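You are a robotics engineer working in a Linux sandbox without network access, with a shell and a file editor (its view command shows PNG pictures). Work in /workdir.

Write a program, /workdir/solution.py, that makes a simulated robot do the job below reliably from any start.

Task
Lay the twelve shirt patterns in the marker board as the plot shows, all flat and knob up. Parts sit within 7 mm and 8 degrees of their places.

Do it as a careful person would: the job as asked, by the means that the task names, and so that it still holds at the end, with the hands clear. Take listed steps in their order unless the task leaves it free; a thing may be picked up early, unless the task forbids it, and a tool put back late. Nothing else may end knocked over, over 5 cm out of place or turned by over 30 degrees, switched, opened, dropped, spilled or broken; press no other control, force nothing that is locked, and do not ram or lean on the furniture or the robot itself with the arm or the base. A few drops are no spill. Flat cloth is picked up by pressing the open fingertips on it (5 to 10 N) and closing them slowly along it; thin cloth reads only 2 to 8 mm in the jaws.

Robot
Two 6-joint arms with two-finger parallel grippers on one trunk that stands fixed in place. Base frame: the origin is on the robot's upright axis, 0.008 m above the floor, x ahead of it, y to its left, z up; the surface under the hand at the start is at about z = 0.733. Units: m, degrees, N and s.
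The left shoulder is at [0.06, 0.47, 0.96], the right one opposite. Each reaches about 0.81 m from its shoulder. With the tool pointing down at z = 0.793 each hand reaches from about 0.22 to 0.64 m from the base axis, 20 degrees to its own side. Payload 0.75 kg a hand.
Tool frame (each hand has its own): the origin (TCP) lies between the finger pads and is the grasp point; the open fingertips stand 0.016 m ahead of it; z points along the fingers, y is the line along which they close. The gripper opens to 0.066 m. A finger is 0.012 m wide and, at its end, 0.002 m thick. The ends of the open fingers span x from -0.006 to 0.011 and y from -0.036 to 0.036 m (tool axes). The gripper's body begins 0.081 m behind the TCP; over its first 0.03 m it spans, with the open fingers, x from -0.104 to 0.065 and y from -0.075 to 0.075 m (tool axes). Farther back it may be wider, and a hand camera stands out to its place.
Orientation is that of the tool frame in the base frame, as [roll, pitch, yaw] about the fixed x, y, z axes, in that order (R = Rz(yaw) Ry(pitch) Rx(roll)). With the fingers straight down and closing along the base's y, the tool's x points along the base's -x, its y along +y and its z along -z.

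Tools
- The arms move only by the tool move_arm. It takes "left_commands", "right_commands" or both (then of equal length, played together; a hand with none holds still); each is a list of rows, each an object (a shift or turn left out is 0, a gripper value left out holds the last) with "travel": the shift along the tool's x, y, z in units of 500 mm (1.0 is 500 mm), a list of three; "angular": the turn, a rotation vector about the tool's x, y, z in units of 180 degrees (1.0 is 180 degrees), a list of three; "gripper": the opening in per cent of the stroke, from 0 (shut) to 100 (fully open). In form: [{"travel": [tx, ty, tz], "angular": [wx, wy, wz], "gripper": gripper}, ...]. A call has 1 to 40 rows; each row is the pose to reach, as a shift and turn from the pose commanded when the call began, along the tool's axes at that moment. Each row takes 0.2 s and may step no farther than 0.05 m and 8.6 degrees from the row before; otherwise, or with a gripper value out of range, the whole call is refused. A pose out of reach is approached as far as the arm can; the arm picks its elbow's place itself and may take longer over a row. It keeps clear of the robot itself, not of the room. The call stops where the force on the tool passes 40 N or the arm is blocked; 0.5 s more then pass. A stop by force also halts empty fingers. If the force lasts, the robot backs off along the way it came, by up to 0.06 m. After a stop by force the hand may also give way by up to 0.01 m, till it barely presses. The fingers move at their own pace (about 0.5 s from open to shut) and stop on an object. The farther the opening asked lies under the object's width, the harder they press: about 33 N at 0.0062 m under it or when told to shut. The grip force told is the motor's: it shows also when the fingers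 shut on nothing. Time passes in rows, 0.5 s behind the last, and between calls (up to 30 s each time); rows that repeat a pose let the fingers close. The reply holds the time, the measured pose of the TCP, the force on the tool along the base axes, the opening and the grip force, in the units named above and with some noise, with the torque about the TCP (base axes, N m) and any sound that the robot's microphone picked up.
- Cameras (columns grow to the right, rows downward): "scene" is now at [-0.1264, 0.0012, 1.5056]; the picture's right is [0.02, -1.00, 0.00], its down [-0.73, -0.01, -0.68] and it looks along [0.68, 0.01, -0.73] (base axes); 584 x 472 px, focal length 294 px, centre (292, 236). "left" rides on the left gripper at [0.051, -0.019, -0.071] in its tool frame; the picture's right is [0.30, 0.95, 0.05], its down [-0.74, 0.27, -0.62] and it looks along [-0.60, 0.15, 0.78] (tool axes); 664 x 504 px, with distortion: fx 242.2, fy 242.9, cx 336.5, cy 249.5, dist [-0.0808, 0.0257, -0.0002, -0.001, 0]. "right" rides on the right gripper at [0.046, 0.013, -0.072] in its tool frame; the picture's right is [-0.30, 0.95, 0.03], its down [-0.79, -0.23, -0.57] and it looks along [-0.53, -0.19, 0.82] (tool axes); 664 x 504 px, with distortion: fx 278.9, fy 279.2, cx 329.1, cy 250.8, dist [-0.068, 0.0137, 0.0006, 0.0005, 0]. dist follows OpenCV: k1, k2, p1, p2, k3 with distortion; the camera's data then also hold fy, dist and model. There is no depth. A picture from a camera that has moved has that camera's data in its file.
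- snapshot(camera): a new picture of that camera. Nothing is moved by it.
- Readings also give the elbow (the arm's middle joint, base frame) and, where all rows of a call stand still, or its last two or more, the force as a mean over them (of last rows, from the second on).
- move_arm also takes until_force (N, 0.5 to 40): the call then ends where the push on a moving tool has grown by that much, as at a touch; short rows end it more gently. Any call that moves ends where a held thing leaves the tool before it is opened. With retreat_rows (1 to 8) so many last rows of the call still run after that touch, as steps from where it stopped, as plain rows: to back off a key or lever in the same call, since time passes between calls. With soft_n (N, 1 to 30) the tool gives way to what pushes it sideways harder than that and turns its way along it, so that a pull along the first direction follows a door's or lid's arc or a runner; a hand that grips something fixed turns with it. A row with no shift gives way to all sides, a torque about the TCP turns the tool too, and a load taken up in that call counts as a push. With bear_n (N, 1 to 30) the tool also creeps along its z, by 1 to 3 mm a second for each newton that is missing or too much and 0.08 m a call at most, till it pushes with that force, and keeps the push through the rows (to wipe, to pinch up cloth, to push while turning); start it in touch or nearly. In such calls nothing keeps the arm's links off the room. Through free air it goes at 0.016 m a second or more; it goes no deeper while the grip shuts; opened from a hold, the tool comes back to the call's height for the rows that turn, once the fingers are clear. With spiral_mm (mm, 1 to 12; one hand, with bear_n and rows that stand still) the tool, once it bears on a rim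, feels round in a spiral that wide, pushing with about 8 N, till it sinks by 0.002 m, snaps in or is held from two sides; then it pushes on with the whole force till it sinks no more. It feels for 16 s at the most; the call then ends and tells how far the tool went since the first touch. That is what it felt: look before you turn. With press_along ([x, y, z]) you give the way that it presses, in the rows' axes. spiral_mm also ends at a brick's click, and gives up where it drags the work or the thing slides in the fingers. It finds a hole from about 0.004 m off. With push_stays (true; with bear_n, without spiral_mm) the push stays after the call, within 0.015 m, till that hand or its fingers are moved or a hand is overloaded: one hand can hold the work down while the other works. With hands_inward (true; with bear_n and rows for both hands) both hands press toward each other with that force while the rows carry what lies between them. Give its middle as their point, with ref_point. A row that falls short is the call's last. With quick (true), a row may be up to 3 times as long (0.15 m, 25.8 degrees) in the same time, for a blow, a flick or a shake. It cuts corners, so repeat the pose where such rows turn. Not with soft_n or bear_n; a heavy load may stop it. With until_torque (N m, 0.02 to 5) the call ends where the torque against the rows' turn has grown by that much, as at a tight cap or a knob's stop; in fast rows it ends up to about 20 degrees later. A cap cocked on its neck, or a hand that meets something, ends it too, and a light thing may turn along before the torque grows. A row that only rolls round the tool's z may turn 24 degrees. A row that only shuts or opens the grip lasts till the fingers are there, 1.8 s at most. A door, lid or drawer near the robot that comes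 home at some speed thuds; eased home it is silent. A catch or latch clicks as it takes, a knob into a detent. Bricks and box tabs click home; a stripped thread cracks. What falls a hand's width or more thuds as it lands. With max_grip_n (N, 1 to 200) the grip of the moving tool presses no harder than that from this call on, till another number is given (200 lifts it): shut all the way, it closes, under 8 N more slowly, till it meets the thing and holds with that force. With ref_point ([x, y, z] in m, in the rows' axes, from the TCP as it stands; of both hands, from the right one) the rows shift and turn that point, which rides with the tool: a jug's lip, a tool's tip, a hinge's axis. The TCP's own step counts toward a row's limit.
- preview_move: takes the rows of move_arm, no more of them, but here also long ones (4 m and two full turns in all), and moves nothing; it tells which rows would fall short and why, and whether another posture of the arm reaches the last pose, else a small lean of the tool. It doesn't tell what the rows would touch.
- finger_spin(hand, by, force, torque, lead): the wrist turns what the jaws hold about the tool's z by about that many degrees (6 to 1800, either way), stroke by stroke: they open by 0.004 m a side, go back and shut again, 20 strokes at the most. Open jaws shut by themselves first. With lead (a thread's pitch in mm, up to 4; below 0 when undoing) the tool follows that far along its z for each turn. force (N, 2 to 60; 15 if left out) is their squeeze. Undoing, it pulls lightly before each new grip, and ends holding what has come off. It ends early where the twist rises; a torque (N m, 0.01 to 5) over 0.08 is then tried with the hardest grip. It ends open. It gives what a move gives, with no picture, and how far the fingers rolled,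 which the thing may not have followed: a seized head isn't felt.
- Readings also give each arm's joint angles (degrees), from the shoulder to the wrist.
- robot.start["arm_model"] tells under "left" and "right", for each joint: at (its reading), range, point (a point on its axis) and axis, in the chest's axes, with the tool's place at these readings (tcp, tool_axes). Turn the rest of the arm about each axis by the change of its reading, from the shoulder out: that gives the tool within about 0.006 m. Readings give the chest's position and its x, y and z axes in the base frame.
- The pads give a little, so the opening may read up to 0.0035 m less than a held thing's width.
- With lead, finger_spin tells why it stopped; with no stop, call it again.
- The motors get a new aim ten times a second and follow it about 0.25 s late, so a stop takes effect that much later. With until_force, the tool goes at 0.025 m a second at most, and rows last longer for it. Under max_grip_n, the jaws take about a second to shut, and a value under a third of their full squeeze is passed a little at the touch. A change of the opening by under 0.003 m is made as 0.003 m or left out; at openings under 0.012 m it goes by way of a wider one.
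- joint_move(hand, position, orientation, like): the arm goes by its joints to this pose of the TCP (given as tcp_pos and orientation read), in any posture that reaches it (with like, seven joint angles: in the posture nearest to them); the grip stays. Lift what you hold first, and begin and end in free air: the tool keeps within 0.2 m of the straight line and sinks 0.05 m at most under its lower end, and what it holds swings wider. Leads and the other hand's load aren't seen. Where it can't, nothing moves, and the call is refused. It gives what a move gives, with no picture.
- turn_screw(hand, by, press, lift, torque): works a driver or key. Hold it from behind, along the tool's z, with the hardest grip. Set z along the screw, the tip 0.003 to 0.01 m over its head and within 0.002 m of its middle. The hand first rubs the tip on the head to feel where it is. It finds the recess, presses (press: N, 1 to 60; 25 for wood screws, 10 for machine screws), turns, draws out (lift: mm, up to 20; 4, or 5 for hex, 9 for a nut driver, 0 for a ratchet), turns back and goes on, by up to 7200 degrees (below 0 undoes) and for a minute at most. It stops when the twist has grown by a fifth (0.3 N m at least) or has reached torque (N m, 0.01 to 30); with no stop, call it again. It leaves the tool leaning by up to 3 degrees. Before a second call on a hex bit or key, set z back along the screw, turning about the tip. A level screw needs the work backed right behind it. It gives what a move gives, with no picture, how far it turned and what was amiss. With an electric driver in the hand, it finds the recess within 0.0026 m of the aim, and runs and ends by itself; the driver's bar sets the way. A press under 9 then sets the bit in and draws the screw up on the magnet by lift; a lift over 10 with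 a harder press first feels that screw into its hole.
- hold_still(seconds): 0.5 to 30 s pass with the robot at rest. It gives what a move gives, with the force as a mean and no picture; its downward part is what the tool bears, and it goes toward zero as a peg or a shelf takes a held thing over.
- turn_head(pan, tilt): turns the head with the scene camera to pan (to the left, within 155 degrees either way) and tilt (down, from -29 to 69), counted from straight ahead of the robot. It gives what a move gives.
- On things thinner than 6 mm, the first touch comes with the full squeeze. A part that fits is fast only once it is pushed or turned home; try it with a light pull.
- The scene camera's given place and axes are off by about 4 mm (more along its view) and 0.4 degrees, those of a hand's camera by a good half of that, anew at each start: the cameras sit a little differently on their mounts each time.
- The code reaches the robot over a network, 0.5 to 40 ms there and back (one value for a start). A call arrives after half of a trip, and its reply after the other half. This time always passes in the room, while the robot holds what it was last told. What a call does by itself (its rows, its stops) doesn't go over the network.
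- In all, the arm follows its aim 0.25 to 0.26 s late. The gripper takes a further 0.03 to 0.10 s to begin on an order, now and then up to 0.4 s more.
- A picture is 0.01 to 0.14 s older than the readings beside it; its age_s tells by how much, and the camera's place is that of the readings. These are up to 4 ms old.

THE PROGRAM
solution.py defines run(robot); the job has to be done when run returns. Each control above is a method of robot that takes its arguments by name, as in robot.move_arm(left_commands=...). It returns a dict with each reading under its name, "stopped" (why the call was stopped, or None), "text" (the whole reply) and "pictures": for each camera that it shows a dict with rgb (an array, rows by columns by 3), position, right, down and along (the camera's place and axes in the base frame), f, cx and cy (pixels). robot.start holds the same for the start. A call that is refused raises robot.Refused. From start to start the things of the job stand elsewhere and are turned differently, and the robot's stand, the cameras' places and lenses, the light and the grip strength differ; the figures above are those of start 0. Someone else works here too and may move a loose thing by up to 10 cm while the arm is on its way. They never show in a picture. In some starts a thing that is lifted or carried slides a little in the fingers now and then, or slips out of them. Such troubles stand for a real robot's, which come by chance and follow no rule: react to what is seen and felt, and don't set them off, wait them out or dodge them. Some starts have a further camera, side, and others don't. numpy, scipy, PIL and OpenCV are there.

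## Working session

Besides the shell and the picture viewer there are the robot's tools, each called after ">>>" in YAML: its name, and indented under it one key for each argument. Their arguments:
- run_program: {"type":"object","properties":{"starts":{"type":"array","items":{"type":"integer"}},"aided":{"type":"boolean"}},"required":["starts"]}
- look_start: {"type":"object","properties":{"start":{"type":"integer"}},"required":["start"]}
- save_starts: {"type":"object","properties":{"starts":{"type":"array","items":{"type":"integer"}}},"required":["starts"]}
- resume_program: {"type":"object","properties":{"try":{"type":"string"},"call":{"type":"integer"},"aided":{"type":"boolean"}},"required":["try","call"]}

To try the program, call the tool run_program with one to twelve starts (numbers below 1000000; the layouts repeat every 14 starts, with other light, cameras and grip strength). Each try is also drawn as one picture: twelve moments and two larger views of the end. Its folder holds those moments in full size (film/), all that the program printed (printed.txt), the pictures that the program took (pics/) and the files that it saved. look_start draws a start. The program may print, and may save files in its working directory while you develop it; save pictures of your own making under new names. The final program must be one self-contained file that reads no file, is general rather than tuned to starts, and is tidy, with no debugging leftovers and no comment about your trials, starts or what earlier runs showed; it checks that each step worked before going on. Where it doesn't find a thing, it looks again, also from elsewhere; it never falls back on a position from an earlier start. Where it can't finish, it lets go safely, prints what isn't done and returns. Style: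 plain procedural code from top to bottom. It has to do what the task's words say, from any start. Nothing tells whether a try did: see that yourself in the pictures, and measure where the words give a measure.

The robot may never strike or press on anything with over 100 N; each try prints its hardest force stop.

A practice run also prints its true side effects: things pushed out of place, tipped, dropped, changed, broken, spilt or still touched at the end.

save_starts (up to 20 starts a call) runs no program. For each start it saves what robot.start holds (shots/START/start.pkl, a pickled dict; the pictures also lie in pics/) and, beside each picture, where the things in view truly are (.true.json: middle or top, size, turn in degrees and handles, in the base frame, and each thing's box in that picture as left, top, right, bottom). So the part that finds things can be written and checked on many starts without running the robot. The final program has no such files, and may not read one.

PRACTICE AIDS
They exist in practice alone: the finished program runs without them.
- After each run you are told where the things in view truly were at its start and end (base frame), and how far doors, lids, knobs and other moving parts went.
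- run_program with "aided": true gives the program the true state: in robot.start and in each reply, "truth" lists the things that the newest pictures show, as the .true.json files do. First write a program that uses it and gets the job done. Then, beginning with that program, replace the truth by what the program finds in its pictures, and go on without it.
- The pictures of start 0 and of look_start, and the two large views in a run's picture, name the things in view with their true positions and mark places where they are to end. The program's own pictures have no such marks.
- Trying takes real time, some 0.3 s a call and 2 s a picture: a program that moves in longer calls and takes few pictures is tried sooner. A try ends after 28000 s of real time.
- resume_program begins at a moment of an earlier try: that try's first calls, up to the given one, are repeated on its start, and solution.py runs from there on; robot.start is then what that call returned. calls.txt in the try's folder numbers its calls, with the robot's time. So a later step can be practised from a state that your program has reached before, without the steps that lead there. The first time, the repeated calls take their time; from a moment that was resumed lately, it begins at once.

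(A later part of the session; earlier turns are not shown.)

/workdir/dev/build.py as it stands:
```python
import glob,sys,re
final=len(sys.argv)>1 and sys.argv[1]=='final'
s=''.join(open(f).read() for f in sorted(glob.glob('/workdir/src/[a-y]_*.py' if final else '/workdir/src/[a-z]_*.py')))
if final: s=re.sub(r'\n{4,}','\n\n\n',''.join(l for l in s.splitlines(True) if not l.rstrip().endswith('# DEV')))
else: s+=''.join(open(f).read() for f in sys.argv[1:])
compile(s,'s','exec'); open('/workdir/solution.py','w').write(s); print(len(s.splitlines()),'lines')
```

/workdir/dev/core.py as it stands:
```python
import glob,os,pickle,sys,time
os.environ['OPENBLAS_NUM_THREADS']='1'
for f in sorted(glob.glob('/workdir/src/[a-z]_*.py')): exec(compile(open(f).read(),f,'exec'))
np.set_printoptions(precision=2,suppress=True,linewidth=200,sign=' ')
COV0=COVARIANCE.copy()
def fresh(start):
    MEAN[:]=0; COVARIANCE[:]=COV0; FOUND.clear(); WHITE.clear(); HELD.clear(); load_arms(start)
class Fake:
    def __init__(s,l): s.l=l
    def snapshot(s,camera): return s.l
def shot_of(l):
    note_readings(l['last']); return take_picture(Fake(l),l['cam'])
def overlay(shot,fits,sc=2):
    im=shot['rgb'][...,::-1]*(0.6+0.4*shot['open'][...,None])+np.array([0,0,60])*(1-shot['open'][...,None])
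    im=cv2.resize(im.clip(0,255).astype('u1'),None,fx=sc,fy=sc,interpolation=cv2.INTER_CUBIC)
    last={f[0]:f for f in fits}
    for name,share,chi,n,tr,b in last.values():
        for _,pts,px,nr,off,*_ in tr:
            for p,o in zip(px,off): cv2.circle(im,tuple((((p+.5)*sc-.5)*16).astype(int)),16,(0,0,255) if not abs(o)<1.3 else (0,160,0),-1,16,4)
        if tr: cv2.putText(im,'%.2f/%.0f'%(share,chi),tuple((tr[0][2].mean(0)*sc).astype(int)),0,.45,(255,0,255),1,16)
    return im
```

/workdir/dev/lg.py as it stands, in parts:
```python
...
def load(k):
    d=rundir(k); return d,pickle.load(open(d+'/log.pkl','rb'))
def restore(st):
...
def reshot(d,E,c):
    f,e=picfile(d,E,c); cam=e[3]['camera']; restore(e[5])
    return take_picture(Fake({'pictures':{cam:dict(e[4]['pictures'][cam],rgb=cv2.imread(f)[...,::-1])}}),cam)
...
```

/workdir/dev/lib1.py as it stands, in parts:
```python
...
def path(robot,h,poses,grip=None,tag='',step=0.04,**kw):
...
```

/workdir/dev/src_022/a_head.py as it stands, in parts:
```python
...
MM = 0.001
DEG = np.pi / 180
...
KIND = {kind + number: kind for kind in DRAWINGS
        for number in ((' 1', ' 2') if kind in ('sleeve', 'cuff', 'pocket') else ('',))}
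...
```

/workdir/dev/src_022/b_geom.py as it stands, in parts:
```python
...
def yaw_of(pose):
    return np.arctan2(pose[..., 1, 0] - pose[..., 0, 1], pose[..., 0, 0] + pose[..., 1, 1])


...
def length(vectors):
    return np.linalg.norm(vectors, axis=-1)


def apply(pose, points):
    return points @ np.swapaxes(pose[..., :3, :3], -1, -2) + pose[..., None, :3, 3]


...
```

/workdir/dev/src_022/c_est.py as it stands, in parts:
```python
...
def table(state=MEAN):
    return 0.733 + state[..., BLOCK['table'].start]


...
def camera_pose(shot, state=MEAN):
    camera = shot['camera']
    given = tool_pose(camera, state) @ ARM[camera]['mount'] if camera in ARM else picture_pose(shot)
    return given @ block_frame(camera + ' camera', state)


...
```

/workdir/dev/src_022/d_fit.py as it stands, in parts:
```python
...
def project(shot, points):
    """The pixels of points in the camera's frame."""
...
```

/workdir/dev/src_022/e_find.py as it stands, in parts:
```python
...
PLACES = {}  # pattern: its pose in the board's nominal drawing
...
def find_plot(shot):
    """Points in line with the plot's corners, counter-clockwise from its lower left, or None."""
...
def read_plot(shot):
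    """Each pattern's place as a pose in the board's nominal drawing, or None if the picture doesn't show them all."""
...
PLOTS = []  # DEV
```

View /workdir/dev/b.png

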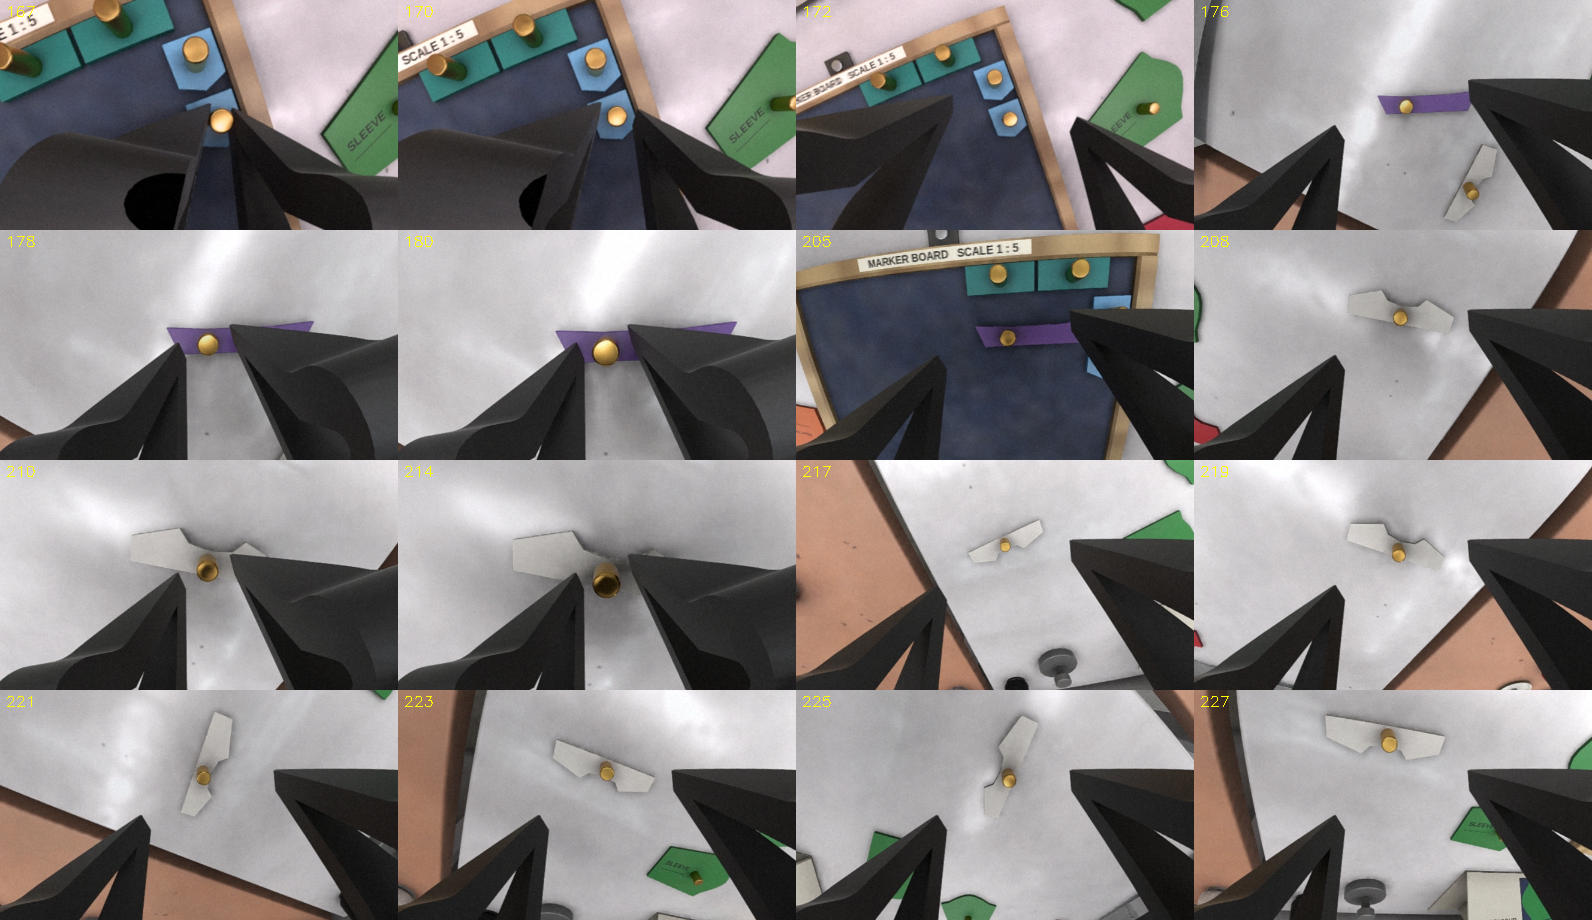

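View /workdir/dev/a.png

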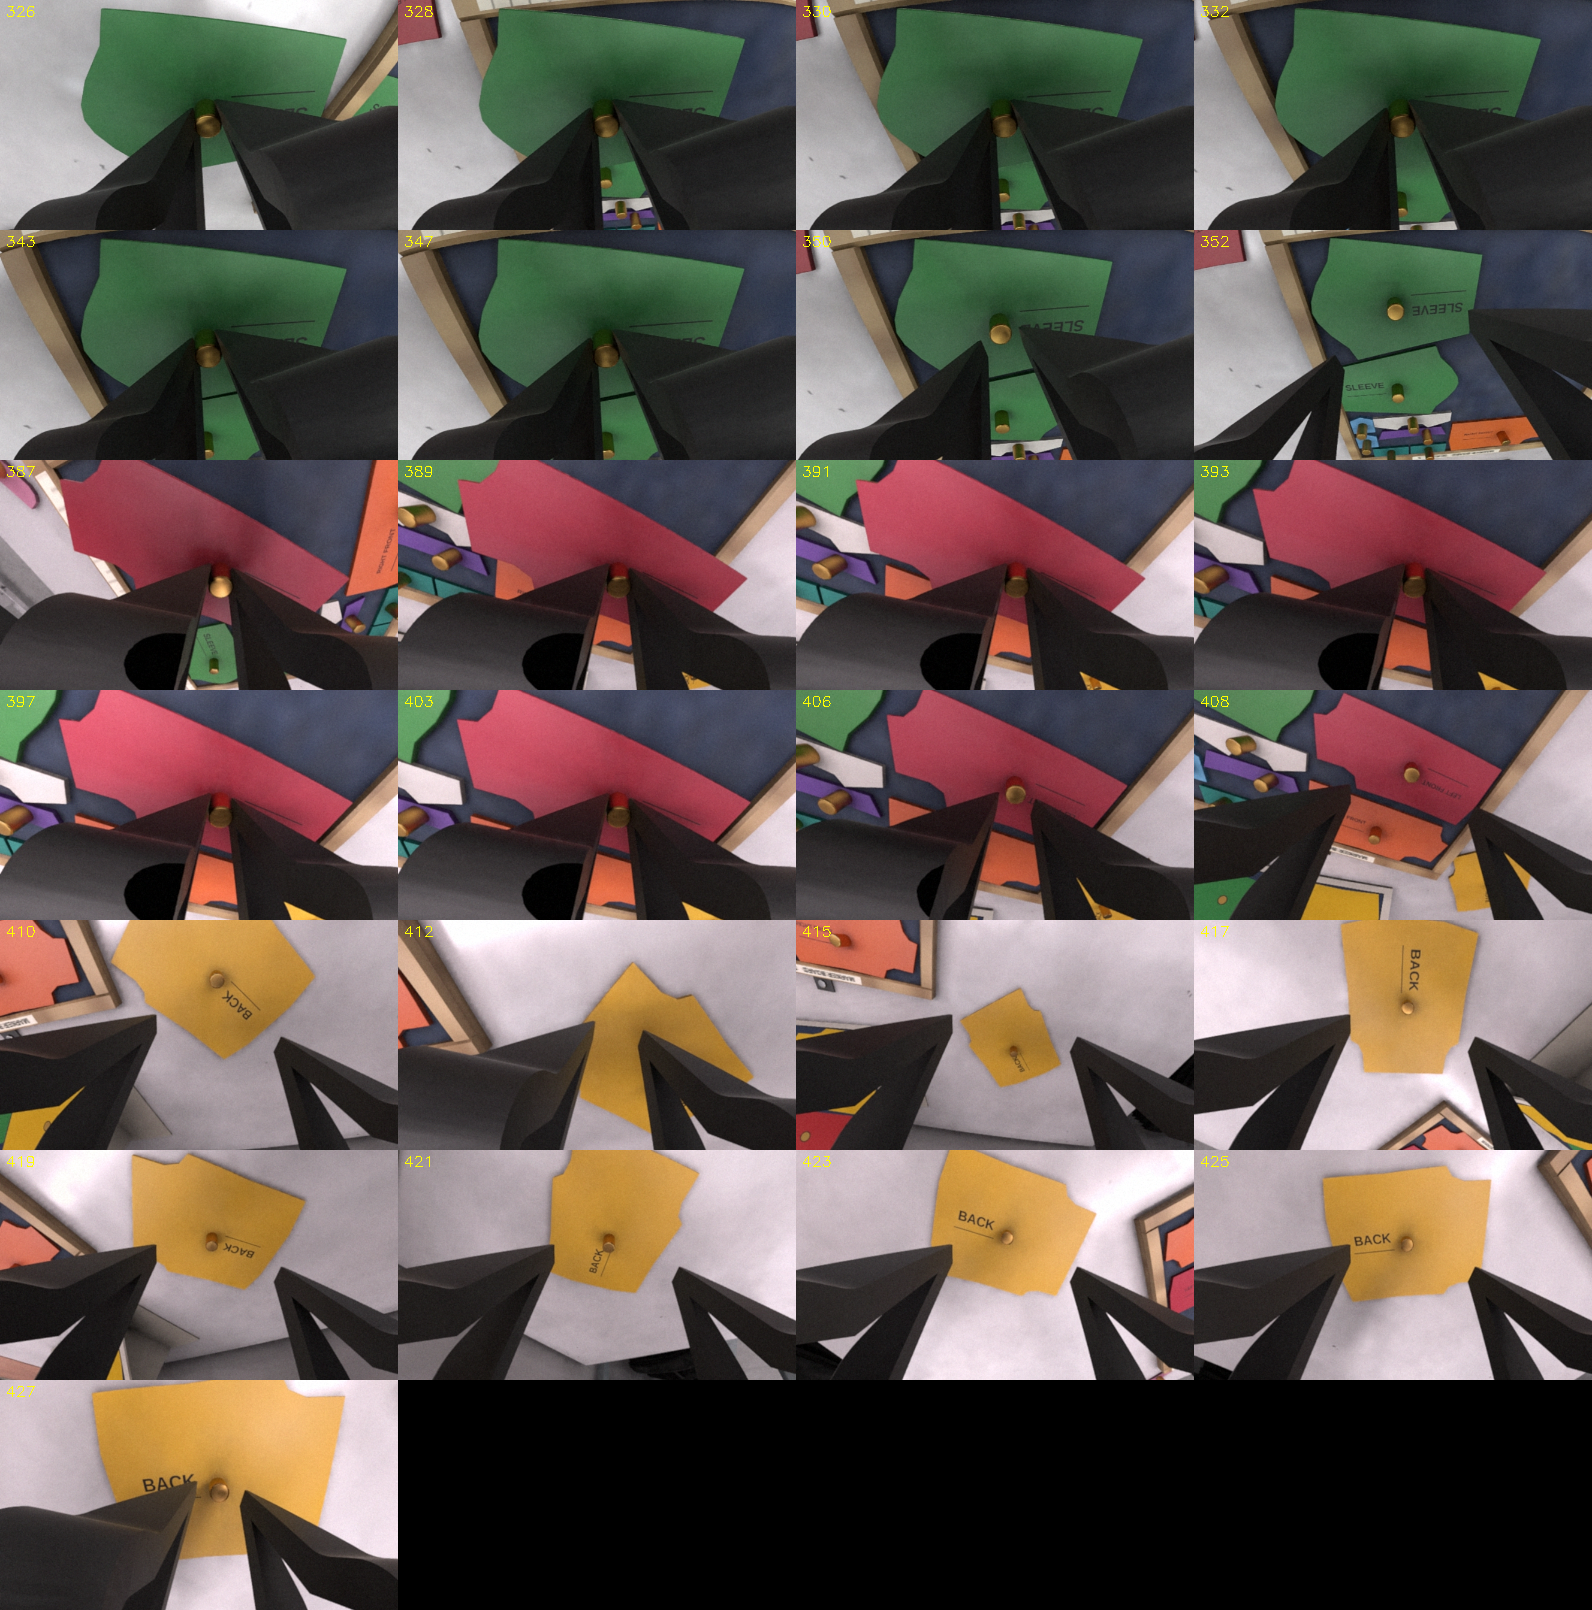

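```bash
cd /workdir/dev; python3 build.py; grep -n 'DEV' ../src/[a-h]_*.py | cut -c1-220; cat lg.py hs.py
```

```text
1575 lines
../src/d_fit.py:199:        TRACE.append((name, points, pixels, normals, offsets[-1], side_width, pull @ view[:3, :3], ways))  # DEV
../src/d_fit.py:210:        TRACE.clear()  # DEV
../src/d_fit.py:229:    FITS.append((name, share, force @ prior @ force, len(offsets), list(TRACE), step[BLOCK['edge bias']]))  # DEV
../src/d_fit.py:236:TRACE, FITS = [], []  # DEV
../src/e_find.py:94:    FINDS.append((name, score, pose))  # DEV
../src/e_find.py:153:FINDS = []  # DEV
../src/e_find.py:250:    PLOTS.append(rgb)  # DEV
../src/e_find.py:257:        FINDS.append((name, score, spot))  # DEV
../src/e_find.py:263:PLOTS = []  # DEV
../src/f_plan.py:156:    note('plan', name, list(ARM)[choice[0]], round(LEANS[choice[1]] / DEG), choice[2] * 15, at_start[choice], onward[choice], None if rest is None else rest[:2, 3])  # DEV
../src/f_plan.py:188:    note('righting', name, hand, 'tilt', np.arccos(knob[2]) / DEG, 'knob' if by_knob[yaw] else 'pinch', endwise[yaw], 'lean', LEANS[lean] / DEG, 'cost', costs.min(), 'end', tilts[lean, yaw][np.unrave
../src/f_plan.py:215:    note('pack', gaps[entry], (poses[entry] - PLACES[name])[:2, 3] / MM, (poses[final] - PLACES[name])[:2, 3] / MM, askew[[entry, final]])  # DEV
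../src/f_plan.py:236:    note('route', min(r[0] for r in routes), quiet=min(r[0] for r in routes) < 1)  # DEV
../src/g_move.py:36:            note('STOP', reply['stopped'] or [reply[k].split(': ')[1][:22] for k in reply if 'reach' in k][0])  # DEV
../src/g_move.py:72:    note('miss', (angles - arm['angles']) / DEG, (angles - before) / DEG, len(poses), free, quiet=True)  # DEV
../src/g_move.py:92:    note('settled', attempt, error() / MM, free, quiet=error() < 2 * MM)  # DEV
../src/h_job.py:96:    note('examined', name, pose[:3, 3], np.arccos(pose[2, 2]) / DEG, colour, brass, outline, resting, apart)  # DEV
../src/h_job.py:149:    note('flat', name, (rim[:, 2].min() - flat[2, 3]) / MM, (rim[:, 2].max() - flat[2, 3]) / MM, free_ground(name)(rim).min() / MM, shot['seen'][name])  # DEV
../src/h_job.py:185:    check('pregrip', name)  # DEV
../src/h_job.py:187:    note('grip', ARM[hand]['width'] / MM)  # DEV
../src/h_job.py:260:    note('pinched', ARM[hand]['width'] / MM)  # DEV
../src/h_job.py:261:    robot.snapshot(camera=hand)  # DEV
../src/h_job.py:265:    robot.snapshot(camera=hand)  # DEV
../src/h_job.py:283:            note('FAILED', name, name in FOUND, name in HELD, holding(hand))  # DEV
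../src/h_job.py:290:            check('laid' if rest is None else 'put', name)  # DEV
../src/h_job.py:301:    note('inspected', *unseen)  # DEV
../src/h_job.py:322:    note('missing', *(set(KIND) - FOUND))  # DEV
from core import *
def rundir(k):
    return sorted(glob.glob(f'/workdir/runs/*{k}'))[-1]
def load(k):
    d=rundir(k); return d,pickle.load(open(d+'/log.pkl','rb'))
def restore(st):
    k=len(MEAN)-len(st['MEAN'])
    if k:
        st['MEAN']=np.insert(st['MEAN'],[4]*k,0)
        if st['COV'] is not None: st['COV']=np.insert(np.insert(st['COV'],[4]*k,0,0),[4]*k,0,1)
    MEAN[:]=st['MEAN']
    if st['COV'] is not None: COVARIANCE[:]=st['COV']
    for k in ('FOUND','HELD','WHITE','PLACES','CARD'): globals()[k].clear(); globals()[k].update(st[k])
    for h in ARM: ARM[h].update(st['ARM'][h])
def picfile(d,E,c):
    S=[e[1] for e in E if e[0]=='call' and e[2]=='snapshot']; e=[e for e in E if e[0]=='call' and e[1]==c][0]
    fs=sorted(f for f in glob.glob(d+'/pics/*.png') if '/000_' not in f); fs.sort(key=lambda f:int(os.path.basename(f).split('_')[0]))
    f=d+'/pics/%03d_%s.png'%(c,e[3]['camera'])
    return (fs[S.index(c)] if len(fs)==len(S) else f),e
def reshot(d,E,c):
    f,e=picfile(d,E,c); cam=e[3]['camera']; restore(e[5])
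    return take_picture(Fake({'pictures':{cam:dict(e[4]['pictures'][cam],rgb=cv2.imread(f)[...,::-1])}}),cam)
def true_pose(n,t,s):
    o=OUTLINE[n]; c=(o.min(0)+o.max(0))/2*s
    return turned(t['yaw']*DEG,[*t['centre'][:2],t['centre'][2]-.01*s])@frame([*-c,0])
def truth_of(n,T):
    k=KIND[n].replace('left ','').replace('right ','')+' pattern'; p=body_pose(n); c=[t for t in T or [] if t['name']==k]
    return min(c,key=lambda t:length(t['centre'][:2]-p[:2,3])) if c else None
def show(d,E,calls,out='a.png',cols=2,sc=1.2):
    ims=[]
    S=[e[1] for e in E if e[0]=='call' and e[2]=='snapshot']
    for c in calls:
        c=max(k for k in S if k<=c)
        shot=reshot(d,E,c); F=[f for e in E if e[0]=='fits' and e[1]==c for f in e[2]]; im=overlay(shot,F,sc); cv2.putText(im,str(c),(5,22),0,.7,(0,255,255),2); ims.append(cv2.resize(im,(int(664*sc),int(504*sc)))[:int(400*sc)])
    while len(ims)%cols: ims.append(ims[0]*0)
    cv2.imwrite(out,np.vstack([np.hstack(ims[i:i+cols]) for i in range(0,len(ims),cols)]))
def listing(E,a=0,b=1e9,v=0):
    for e in E:
        if not a<=e[1]<=b: continue
        if e[0]=='note' and (not e[3] or v>1 or (v and e[2][0]!='miss')): print(e[1],*map(fmt,e[2]))
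        if e[0]=='fits' and v: print(e[1],' fits',' '.join('%s:%d/%d'%(f[0][:3]+f[0][-1],f[1]*100,f[2]) for f in e[2]),*['find %s:%d'%(f[0],f[1]*100) for f in e[3] if f[1]])
        if e[0]=='check' and e[3]:
            restore(e[4]); n=e[3]; t=truth_of(n,e[5]); p=body_pose(n); s=''
            if t: q=true_pose(n,t,size()); s='err %s %.1f tilt %d/%.1f'%(fmt((p-q)[:3,3]*1e3),wrapped(yaw_of(p)-yaw_of(q))/DEG,t['tilt'],np.arccos(min(p[2,2],1))/DEG)+' z %s'%t['foot_top_z']
            if n in HELD: s+=' slid %s %s'%(fmt(MEAN[BLOCK[n]][:3]*1e3),fmt(MEAN[BLOCK[n]][3:]/DEG))
            if e[2]=='laid': s+=' off %s %.1f'%(fmt((in_board(p[:3,3])-PLACES[n][:2,3])*1e3),wrapped(yaw_of(p)-yaw_of(from_board(PLACES[n])))/DEG)
            if v or e[2]!='held': print(e[1],e[2],n,s)
if __name__=='__main__':
    d,E=load(sys.argv[1]); a=sys.argv[2:]
    if a and a[0]=='show': show(d,E,list(map(int,a[1:])))
    else: listing(E,*map(int,a))
from lg import *
for d in sorted(glob.glob('/workdir/runs/%s_*'%sys.argv[1])):
    d,E=load(os.path.basename(d)); N=[e for e in E if e[0]=='note']; c=lambda k:sum(e[2][0]==k for e in N)
    m=[e for e in N if e[2][0]=='missing']
    if not m: print(d,'setup failed'); continue
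    m=m[0][1]; first=[e[1] for e in N if e[2][0]=='plan'][0]
    F=[f for e in E if e[0]=='fits' and e[1]<m-2 for f in e[2]]
    b=[f[1] for f in F if f[0]=='board']; fg=[sum(f[0]==h and f[1]>=.7 and f[2]<40 for f in F) for h in ARM]
    plot=min(f[1] for e in E if e[0]=='fits' for f in e[3] if f[2] is not None and f[2].shape==(2,))
    end=[e for e in E if e[0]=='check'][-1]; restore(end[4])
    err=[np.linalg.inv(from_board(PLACES[n]))@body_pose(n) for n in KIND]
    S=[e[2] for e in N if e[2][0]=='settled']
    print(d[-8:],'setup',m,first,'board %.2f/%.2f'%(b[0],sorted(b[1:])[1]),'fing',*fg,'plot %.2f'%plot,'plans',c('plan'),'ex',c('examined'),'rounds',c('inspected'),[e[2][1:] for e in N if e[2][0]=='inspected' and e[2][1:]],
      'off %.1f %.1f'%(max(length(e[:2,3]) for e in err)/MM,max(abs(wrapped(2*yaw_of(e))/2) for e in err)/DEG),'settle %.1f'%np.mean([s[1] for s in S]),'laid',sum(e[0]=='check' and e[2]=='laid' for e in E))
```

>>> run_program:
  starts: [405,409]
  aided: true

```text
start 405: the program ran to its end; ended at 2289 s after 1830 calls; force stops 0; side effects: none; picture: runs/023_start405/film.png
truly, at the start (base frame, m): back pattern middle [0.558, 0.294, 0.746], turned -142.0 degrees; front pattern middle [0.242, -0.185, 0.746], turned -94.0 degrees; front pattern middle [0.416, 0.307, 0.746], turned 76.0 degrees; sleeve pattern middle [0.539, -0.272, 0.746], turned 94.0 degrees; sleeve pattern middle [0.412, -0.208, 0.746], turned -71.0 degrees; yoke pattern middle [0.471, -0.451, 0.746], turned -84.0 degrees; collar pattern middle [0.387, -0.395, 0.746], turned 28.0 degrees; collar stand pattern middle [0.243, 0.242, 0.746], turned -75.0 degrees; cuff pattern middle [0.386, 0.495, 0.746], turned 70.0 degrees; cuff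 pattern middle [0.312, 0.378, 0.746], turned 134.0 degrees; pocket pattern middle [0.496, 0.516, 0.746], turned 44.0 degrees; pocket pattern middle [0.347, 0.426, 0.746], turned 66.0 degrees; marker plot middle [0.723, -0.045, 0.866], turned -86.0 degrees
truly, at the end (base frame, m): back pattern middle [0.347, 0.12, 0.757], turned -94.0 degrees; front pattern middle [0.441, 0.112, 0.757], turned -94.0 degrees; front pattern middle [0.51, 0.11, 0.757], turned 87.0 degrees; sleeve pattern middle [0.325, -0.019, 0.757], turned -95.0 degrees; sleeve pattern middle [0.402, -0.024, 0.757], turned 86.0 degrees; yoke pattern middle [0.46, -0.013, 0.757], turned -94.0 degrees; collar pattern middle [0.482, -0.019, 0.757], turned -93.0 degrees; collar stand pattern middle [0.503, -0.014, 0.757], turned -94.0 degrees; cuff pattern middle [0.525, 0.001, 0.757], turned -94.0 degrees; cuff pattern middle [0.523, -0.05, 0.757], turned -93.0 degrees; pocket pattern middle [0.457, -0.075, 0.757], turned -94.0 degrees; pocket pattern middle [0.491, -0.077, 0.757], turned -92.0 degrees; overlock thread cone middle [0.411, -0.786, 0.791], turned -94.0 degrees; cone dish middle [0.317, -0.781, 0.745], turned -94.0 degrees
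Not done: back not in place.
calls 1830 cpu 183 167 FAILED collar stand T F F; 167 FAILED collar stand T F F; 167 FAILED collar stand T F F; 167 FAILED collar stand T F F; 167 FAILED collar stand T F F; 167 FAILED collar stand T F F; 167 FAILED collar stand T F F; 167 FAILED collar stand T F F; 167 FAILED collar stand T F F; 167 FAILED collar stand T F F

start 409: the program ran to its end; ended at 871 s after 518 calls; force stops 0; side effects: none; picture: runs/023_start409/film.png
truly, at the start (base frame, m): back pattern middle [0.538, 0.431, 0.744], turned -163.0 degrees; front pattern middle [0.445, -0.177, 0.744], turned -98.0 degrees; front pattern middle [0.32, -0.191, 0.744], turned 103.0 degrees; sleeve pattern middle [0.327, 0.472, 0.744], turned 143.0 degrees; sleeve pattern middle [0.565, -0.345, 0.744], turned 36.0 degrees; yoke pattern middle [0.26, 0.282, 0.744], turned 109.0 degrees; collar pattern middle [0.412, -0.342, 0.744], turned 88.0 degrees; collar stand pattern middle [0.373, -0.367, 0.744], turned 94.0 degrees; cuff pattern middle [0.654, 0.493, 0.744], turned -100.0 degrees; cuff pattern middle [0.608, 0.193, 0.744], turned -96.0 degrees; pocket pattern middle [0.532, 0.307, 0.744], turned -93.0 degrees; pocket pattern middle [0.313, 0.285, 0.744], turned 18.0 degrees
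truly, at the end (base frame, m): back pattern middle [0.363, 0.147, 0.754], turned -87.0 degrees; front pattern middle [0.46, 0.152, 0.754], turned -87.0 degrees; front pattern middle [0.525, 0.154, 0.754], turned 93.0 degrees; sleeve pattern middle [0.437, 0.007, 0.754], turned 93.0 degrees; sleeve pattern middle [0.354, 0.004, 0.754], turned -87.0 degrees; yoke pattern middle [0.494, 0.026, 0.754], turned -87.0 degrees; collar pattern middle [0.518, 0.026, 0.754], turned -87.0 degrees; collar stand pattern middle [0.534, 0.028, 0.754], turned -87.0 degrees; cuff pattern middle [0.557, -0.004, 0.754], turned -87.0 degrees; cuff pattern middle [0.553, 0.049, 0.754], turned -87.0 degrees; pocket pattern middle [0.528, -0.037, 0.754], turned -87.0 degrees; pocket pattern middle [0.492, -0.039, 0.754], turned -87.0 degrees; cone dish middle [0.433, -0.754, 0.742], turned -87.0 degrees; overlock thread cone middle [0.527, -0.749, 0.791], turned -87.0 degrees
The back slipped out of the fingers.
The back slipped out of the fingers.
All twelve patterns lie flat in their places.
calls 518 cpu 59 454 STOP stopped in row 6 (left hand): the held thing left the tool; the commanded pose is now the measured one; 454 FAILED back T T F; 475 STOP stopped in row 5 (left hand): the held thing left the tool; the commanded pose is now the measured one; 475 FAILED back T T F
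```

```bash
cd /workdir/dev; python3 lg.py 023_start405 0 560 0 | grep -v '^[0-9]* grip' | cut -c1-170
```

```text
32 missing pocket 2
54 plan cuff 2 left -36 240 1.04 1.53 None
60 pregrip cuff 2 err [1.79 -0.45 -0.50] 0.5 tilt 0/0.0 z [0.736, 0.757]
66 pack 4.00 [0.00 -1.80] [2.10 1.20] [0.00 0.00]
68 pack 4.00 [0.00 -1.80] [2.10 1.20] [0.00 0.00]
71 pack 4.00 [0.00 -1.80] [2.10 1.20] [0.00 0.00]
81 flat cuff 2 -0.22 0.06 -1.00 0.99
81 laid cuff 2 err [-0.44 -1.04 -0.84] -0.6 tilt 0/0.0 z [0.746, 0.767] off [1.93 1.96] 0.2
81 plan pocket 1 left -36 240 1.65 1.65 None
91 pregrip pocket 1 err [2.20 -0.81 -0.06] -0.6 tilt 0/0.0 z [0.736, 0.757]
96 pack 4.20 [-3.00 0.00] [0.60 2.40] [0.00 0.00]
98 pack 4.20 [-3.00 0.00] [0.60 2.40] [0.00 0.00]
101 pack 4.20 [-3.00 0.00] [0.60 2.40] [0.00 0.00]
110 flat pocket 1 0.42 0.67 1.00 1.00
110 laid pocket 1 err [-0.77 -0.56 -0.77] -0.4 tilt 0/0.0 z [0.746, 0.767] off [-0.03 3.03] 0.3
110 plan cuff 1 left -29 255 0.65 0.81 None
119 pregrip cuff 1 err [1.80 -0.95 0.02] -0.6 tilt 0/0.0 z [0.736, 0.757]
124 pack 4.00 [-2.10 -1.80] [1.20 1.50] [0.00 0.00]
127 pack 4.00 [-2.10 -1.80] [1.20 1.50] [0.00 0.00]
129 pack 4.00 [-2.10 -1.80] [1.20 1.50] [0.00 0.00]
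140 flat cuff 1 0.56 1.87 -1.00 0.99
140 laid cuff 1 err [-0.90 -0.98 -0.99] 0.0 tilt 0/0.0 z [0.746, 0.767] off [1.93 0.41] -0.2
140 plan pocket 2 left -29 240 0.65 1.06 None
147 pregrip pocket 2 err [1.19 -0.88 -0.27] -0.3 tilt 0/0.0 z [0.736, 0.757]
152 pack 4.00 [-3.60 0.00] [-0.30 2.40] [0.00 0.00]
154 pack 4.00 [-3.60 0.00] [-0.30 2.40] [0.00 0.00]
156 pack 4.00 [-3.60 0.00] [-0.30 2.40] [0.00 0.00]
165 flat pocket 2 0.48 0.63 1.00 1.00
165 laid pocket 2 err [-1.19 -0.32 -1.09] 0.3 tilt 0/0.0 z [0.746, 0.767] off [-0.52 2.97] 0.0
165 plan collar stand right -36 255 238.25 1.78 None
167 FAILED collar stand True False False
167 plan collar stand right -36 255 240.25 1.78 None
167 FAILED collar stand True False False
167 plan collar stand right -36 255 242.25 1.78 None
167 FAILED collar stand True False False
167 plan collar stand right -36 255 244.25 1.78 None
167 FAILED collar stand True False False
167 plan collar stand right -36 255 246.25 1.78 None
167 FAILED collar stand True False False
167 plan collar stand right -36 255 248.25 1.78 None
167 FAILED collar stand True False False
167 plan collar stand right -36 255 250.25 1.78 None
167 FAILED collar stand True False False
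167 plan collar stand right -36 255 252.25 1.78 None
167 FAILED collar stand True False False
167 plan collar stand right -36 255 254.25 1.78 None
167 FAILED collar stand True False False
167 plan collar stand right -36 255 256.25 1.78 None
167 FAILED collar stand True False False
167 plan collar right -20 285 0.36 0.56 None
177 pregrip collar err [-1.24 -0.64 -0.51] -0.7 tilt 0/0.0 z [0.736, 0.757]
183 pack 4.20 [-2.40 0.00] [0.60 -1.50] [0.00 0.00]
185 pack 4.20 [-2.40 0.00] [0.60 -1.50] [0.00 0.00]
189 pack 4.00 [-2.10 0.00] [0.60 -1.50] [0.00 0.00]
198 settled 2 2.35 False
204 flat collar -0.05 0.16 -1.00 1.00
204 laid collar err [-0.37 -0.29 -1.13] -0.4 tilt 0/0.0 z [0.746, 0.767] off [2.36 -2.82] 0.3
204 plan yoke right -10 300 0.23 0.34 None
212 pregrip yoke err [-0.72 -2.08 -0.35] -0.1 tilt 0/0.0 z [0.736, 0.757]
218 pack 2.40 [-2.70 -3.30] [-1.20 -1.50] [0.00 0.00]
221 pack 2.40 [-2.70 -3.30] [-0.90 -1.50] [0.00 0.00]
224 pack 2.40 [-2.70 -3.30] [-0.90 -1.50] [0.00 0.00]
236 flat yoke 0.27 0.49 2.00 1.00
236 laid yoke err [-1.48 -0.54 -1.22] -0.5 tilt 0/0.0 z [0.746, 0.767] off [-2.27 -2.75] 0.3
236 plan sleeve 1 right 0 105 0.10 0.14 None
243 pregrip sleeve 1 err [-1.77 -0.39 -0.43] -0.3 tilt 0/0.0 z [0.736, 0.757]
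248 pack 1.60 [-3.60 -2.10] [-2.40 -1.20] [0.00 0.00]
250 pack 1.60 [-3.60 -2.10] [-2.40 -1.20] [0.00 0.00]
253 pack 1.60 [-3.60 -2.10] [-2.40 -1.20] [0.00 0.00]
264 settled 2 3.10 False
267 settled 2 2.68 False
273 flat sleeve 1 -0.36 4.26 1.00 1.00
273 laid sleeve 1 err [-5.45 -0.78 -0.65] 0.1 tilt 3/2.7 z [0.746, 0.771] off [-4.71 -1.19] 0.8
273 plan sleeve 1 right 0 300 0.12 0.14 None
281 pregrip sleeve 1 err [-0.67 -0.41 -0.63] 0.4 tilt 3/2.8 z [0.746, 0.771]
286 pack 1.60 [-3.60 -2.10] [-2.40 -1.20] [0.00 0.00]
288 pack 1.60 [-3.60 -2.10] [-2.40 -1.20] [0.00 0.00]
290 pack 1.60 [-3.60 -2.10] [-2.40 -1.20] [0.00 0.00]
303 flat sleeve 1 -0.49 -0.27 -1.00 1.00
303 laid sleeve 1 err [-0.98 -0.14 -1.48] 0.2 tilt 0/0.0 z [0.746, 0.767] off [-2.38 -1.59] -0.0
303 plan right front left -10 105 0.23 0.19 None
312 pregrip right front err [-0.00 -1.02 -0.59] -0.5 tilt 0/0.0 z [0.736, 0.757]
317 pack 4.00 [0.00 -0.30] [-1.50 1.80] [0.00 0.00]
319 pack 4.00 [0.00 -0.30] [-1.50 1.80] [0.00 0.00]
321 pack 4.00 [0.00 -0.30] [-1.50 1.80] [0.00 0.00]
333 flat right front 0.05 0.25 1.00 1.00
333 laid right front err [-0.43 -1.27 -1.46] -0.7 tilt 0/0.0 z [0.746, 0.767] off [-1.34 2.28] 0.1
333 plan sleeve 2 right -10 75 0.26 0.20 None
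341 pregrip sleeve 2 err [-1.91 -1.05 -0.56] -0.2 tilt 0/0.0 z [0.736, 0.757]
346 pack 0.60 [-1.50 2.40] [-1.50 2.40] [0.00 0.00]
348 pack 0.60 [-1.50 2.40] [-1.50 2.40] [0.00 0.00]
350 pack 0.60 [-1.50 2.40] [-1.50 2.40] [0.00 0.00]
365 flat sleeve 2 -0.33 0.46 -1.00 1.00
365 laid sleeve 2 err [-1.07 -0.22 -1.37] 0.1 tilt 0/0.0 z [0.746, 0.767] off [-1.25 3.20] -0.1
365 plan left front right -29 90 0.61 5.09 [0.37 0.12]
372 pregrip left front err [-1.08 -1.01 -0.59] -0.0 tilt 0/0.0 z [0.736, 0.757]
386 flat left front -0.26 -0.14 13.20 1.00
386 put left front err [-0.34 -0.35 -1.39] -0.7 tilt 0/0.0 z [0.746, 0.767]
386 plan left front left 0 105 0.10 0.10 None
396 pregrip left front err [-0.19 -0.40 -1.39] -0.6 tilt 0/0.0 z [0.746, 0.767]
401 pack 5.40 [0.00 -0.00] [0.00 2.40] [0.00 0.00]
403 pack 5.40 [0.00 -0.00] [0.00 2.40] [0.00 0.00]
405 pack 5.40 [0.00 -0.00] [0.00 2.40] [0.00 0.00]
414 flat left front -0.38 0.22 5.00 1.00
414 laid left front err [-0.10 -0.73 -1.33] 0.2 tilt 0/0.0 z [0.746, 0.767] off [-0.00 2.55] -0.1
414 plan back left 0 120 0.25 0.24 None
422 pregrip back err [0.51 -2.04 -0.50] -0.4 tilt 0/0.0 z [0.736, 0.757]
427 pack -2.00 [-0.90 4.20] [0.00 4.20] [0.00 0.00]
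429 pack -2.00 [-0.90 4.20] [0.00 4.20] [0.00 0.00]
432 pack -2.00 [-0.90 4.20] [0.00 4.20] [0.00 0.00]
440 settled 2 2.89 False
443 settled 2 2.98 False
449 flat back -0.32 -0.08 -1.00 1.00
449 laid back err [0.56 -0.79 -1.34] 0.2 tilt 0/0.0 z [0.746, 0.767] off [-1.30 6.74] -0.0
449 plan back left 0 120 0.24 0.24 None
455 pregrip back err [0.76 -0.88 -1.31] 0.2 tilt 0/0.0 z [0.746, 0.767]
460 pack -2.00 [-0.90 4.20] [0.00 4.20] [0.00 0.00]
462 pack -2.00 [-0.90 4.20] [0.00 4.20] [0.00 0.00]
465 pack -2.00 [-0.90 4.20] [0.00 4.20] [0.00 0.00]
471 settled 2 2.78 False
474 settled 2 3.30 False
480 flat back -0.35 4.03 1.00 1.00
480 laid back err [0.71 -0.10 -1.53] -0.1 tilt 2/1.6 z [0.746, 0.771] off [0.97 7.05] -0.4
480 plan back left 0 120 0.24 0.24 None
486 pregrip back err [0.70 -0.05 -1.50] -0.1 tilt 2/1.6 z [0.746, 0.771]
491 pack -2.00 [-0.90 4.20] [0.00 4.20] [0.00 0.00]
494 pack -2.00 [-0.90 4.20] [0.00 4.20] [0.00 0.00]
497 pack -2.00 [-0.90 4.20] [0.00 4.20] [0.00 0.00]
503 settled 2 2.89 False
506 settled 2 3.29 False
512 flat back -0.40 -0.10 1.00 1.00
512 laid back err [0.87 -0.22 -1.22] 0.2 tilt 0/0.0 z [0.746, 0.767] off [-0.89 7.08] -0.1
512 plan back left 0 120 0.24 0.24 None
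519 pregrip back err [0.77 -0.25 -1.22] 0.2 tilt 0/0.0 z [0.746, 0.767]
524 pack -2.00 [-0.90 4.20] [0.00 4.20] [0.00 0.00]
525 settled 1 2.11 True
526 pack -2.00 [-0.90 4.20] [0.00 4.20] [0.00 0.00]
528 pack -2.00 [-0.90 4.20] [0.00 4.20] [0.00 0.00]
534 settled 2 2.24 False
543 flat back -0.15 5.80 -3.00 1.00
543 laid back err [0.06 -0.62 -1.36] -0.4 tilt 3/2.8 z [0.746, 0.773] off [0.70 4.40] -0.7
543 plan back left 0 120 0.24 0.24 None
549 pregrip back err [0.00 -0.63 -1.32] -0.4 tilt 3/2.8 z [0.746, 0.773]
554 pack -2.00 [-0.90 4.20] [0.00 4.20] [0.00 0.00]
557 settled 3 2.40 True
558 pack -2.00 [-0.90 4.20] [0.00 4.20] [0.00 0.00]
```

```bash
cd /workdir/dev; cat core.py; cat > w1.py <<'E'
from lg import *
d,E=load('023_start405')
end=[e for e in E if e[0]=='check'][-1]; restore(end[4])
for n in KIND: print(n,fmt(PLACES[n][:2,3]/MM),round(yaw_of(PLACES[n])/DEG))
print([ (f[0],round(f[1],2)) for e in E if e[0]=='fits' for f in e[3] if f[2] is not None and f[2].shape==(2,)])
shot=reshot(d,E,32); 
e=[e for e in E if e[0]=='fits' and e[1]==32][0]; restore(e[4])
P=read_plot(shot); c=find_plot(shot)
im=np.uint8(shot['rgb'].clip(0,255))[...,::-1].copy(); px=project(shot,apply(np.linalg.inv(camera_pose(shot)),c))
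im=cv2.resize(im,None,fx=2,fy=2,interpolation=cv2.INTER_CUBIC)
for p in px: cv2.circle(im,tuple(np.int32(p*2+1)),4,(255,0,255),1)
pl=cv2.resize(np.uint8(PLOTS[-1].clip(0,255))[::-1,:,::-1],None,fx=3,fy=3)
out=np.zeros((1008,1328+pl.shape[1],3),np.uint8); out[:,:1328]=im; out[:pl.shape[0],1328:]=pl
cv2.imwrite('a.png',out)
E
python3 w1.py
```

```text
import glob,os,pickle,sys,time
os.environ['OPENBLAS_NUM_THREADS']='1'
for f in sorted(glob.glob('/workdir/src/[a-z]_*.py')): exec(compile(open(f).read(),f,'exec'))
np.set_printoptions(precision=2,suppress=True,linewidth=200,sign=' ')
COV0=COVARIANCE.copy()
def fresh(start):
    MEAN[:]=0; COVARIANCE[:]=COV0; FOUND.clear(); WHITE.clear(); HELD.clear(); load_arms(start)
class Fake:
    def __init__(s,l): s.l=l
    def snapshot(s,camera): return s.l
def shot_of(l):
    note_readings(l['last']); return take_picture(Fake(l),l['cam'])
def overlay(shot,fits,sc=2):
    im=shot['rgb'][...,::-1]*(0.6+0.4*shot['open'][...,None])+np.array([0,0,60])*(1-shot['open'][...,None])
    im=cv2.resize(im.clip(0,255).astype('u1'),None,fx=sc,fy=sc,interpolation=cv2.INTER_CUBIC)
    last={f[0]:f for f in fits}
    for name,share,chi,n,tr,b in last.values():
        for _,pts,px,nr,off,*_ in tr:
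            for p,o in zip(px,off): cv2.circle(im,tuple((((p+.5)*sc-.5)*16).astype(int)),16,(0,0,255) if not abs(o)<1.3 else (0,160,0),-1,16,4)
        if tr: cv2.putText(im,'%.2f/%.0f'%(share,chi),tuple((tr[0][2].mean(0)*sc).astype(int)),0,.45,(255,0,255),1,16)
    return im
back [-62.25 -73.25] 0
left front [-63.75 22.25] 0
right front [-54.25 90.50] 180
sleeve 1 [81.00 -3.75] 180
sleeve 2 [78.00 -85.00] 0
yoke [65.75 50.00] 0
collar [47.25 76.50] 0
collar stand [84.75 95.25] 0
cuff 1 [44.00 115.00] 0
cuff 2 [94.00 115.00] 0
pocket 1 [124.50 85.00] 0
pocket 2 [125.25 51.00] 0
[('back', np.float64(0.65)), ('left front', np.float64(0.77)), ('right front', np.float64(0.89)), ('sleeve 1', np.float64(0.78)), ('sleeve 2', np.float64(0.72)), ('yoke', np.float64(0.92)), ('collar', np.float64(0.83)), ('collar stand', np.float64(0.88)), ('cuff 1', np.float64(0.84)), ('cuff 2', np.float64(0.84)), ('pocket 1', np.float64(0.9)), ('pocket 2', np.float64(0.87))]
```

View /workdir/dev/a.png

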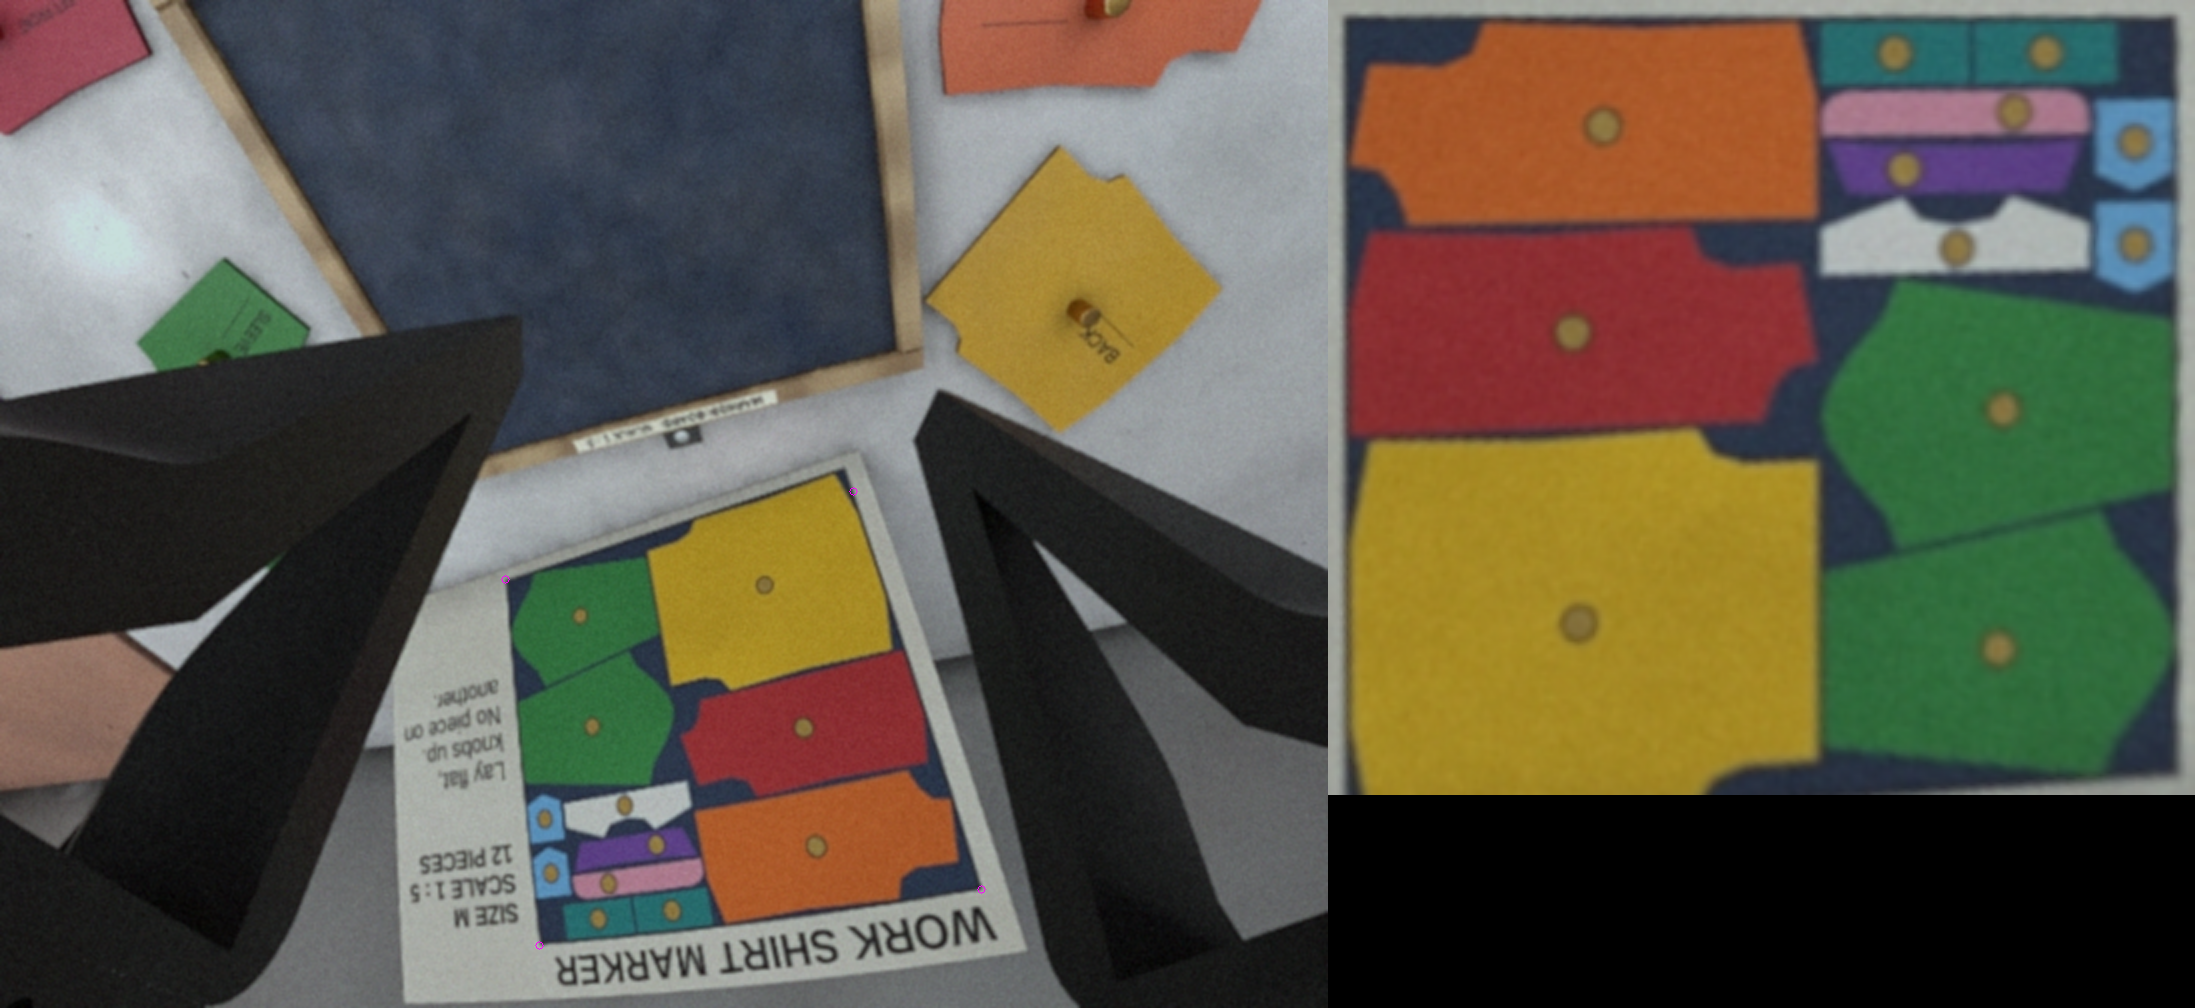

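```bash
cd /workdir/dev; cat > w2.py <<'E'
from lg import *
out=[]
for d in sorted(glob.glob('/workdir/runs/0*')):
    if not os.path.exists(d+'/log.pkl') or int(os.path.basename(d)[:3])<11: continue
    try: d,E=load(os.path.basename(d))
    except Exception as x: print(d,x); continue
    F=[e for e in E if e[0]=='fits' and any(f[2] is not None and f[2].shape==(2,) for f in e[3])]
    if not F: continue
    e=F[-1]
    try:
        shot=reshot(d,E,e[1]); restore(e[4])
    except Exception as x: print(d,'ERR',x); continue
    if not PLACES: continue
    sh=dict(shot); pose=camera_pose(shot)
    P=np.array([PLACES[n][:2,3]/MM for n in KIND])
    s0=[x for x in E if x[0]=='call' and x[2]=='snapshot' and x[3]['camera']=='scene'][0]
    sc=reshot(d,E,s0[1]); restore(e[4])
    out.append((os.path.basename(d),sh,pose,P,dict(sc),camera_pose(sc),table()))
def canon(P):
    P=P.copy()
    for a,k in ((3,1),(8,0),(10,1)):
        if P[a,k]>P[a+1,k]: P[[a,a+1]]=P[[a+1,a]]
    return P
M=np.median([canon(o[3]) for o in out],0); print(M.T)
for o in out: print(o[0],'%.1f'%length(canon(o[3])-M).max(),end='; ')
pickle.dump((out,M),open('plots2.pkl','wb'))
E
python3 w2.py
```

```text
[[-64.5  -67.   -57.    75.25  77.    61.    43.    80.75  39.5   92.   124.   124.  ]
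 [-64.5   26.75  92.   -81.25  -2.25  51.    77.25  95.25 115.   115.    51.    85.  ]]
011_start1 0.8; 011_start2 0.8; 011_start3 1.0; 011_start6 1.0; 012_start11 1.1; 012_start4 0.8; 012_start5 0.6; 012_start6 0.7; 012_start7 1.0; 013_start10 0.8; 013_start12 1.0; 013_start13 0.8; 013_start4 1.2; 013_start8 0.8; 013_start9 0.4; 014_start10 2.0; 014_start12 1.0; 014_start13 0.8; 014_start4 0.8; 014_start8 2.2; 014_start9 0.8; 015_start12 1.0; 015_start13 0.8; 015_start8 2.2; 015_start9 0.4; 017_start100 1.0; 017_start101 4.5; 017_start102 2.5; 017_start103 0.8; 017_start104 1.0; 017_start105 0.7; 017_start106 0.6; 017_start107 0.9; 019_start211 1.1; 021_start305 2.5; 021_start306 0.8; 021_start307 0.4; 021_start308 1.0; 021_start309 0.6; 021_start310 0.4; 021_start311 0.8; 021_start312 1.1; 021_start313 3.4; 021_start314 0.6; 021_start315 1.1; 021_start316 0.8; 023_start405 9.0; 023_start409 0.8; 
```

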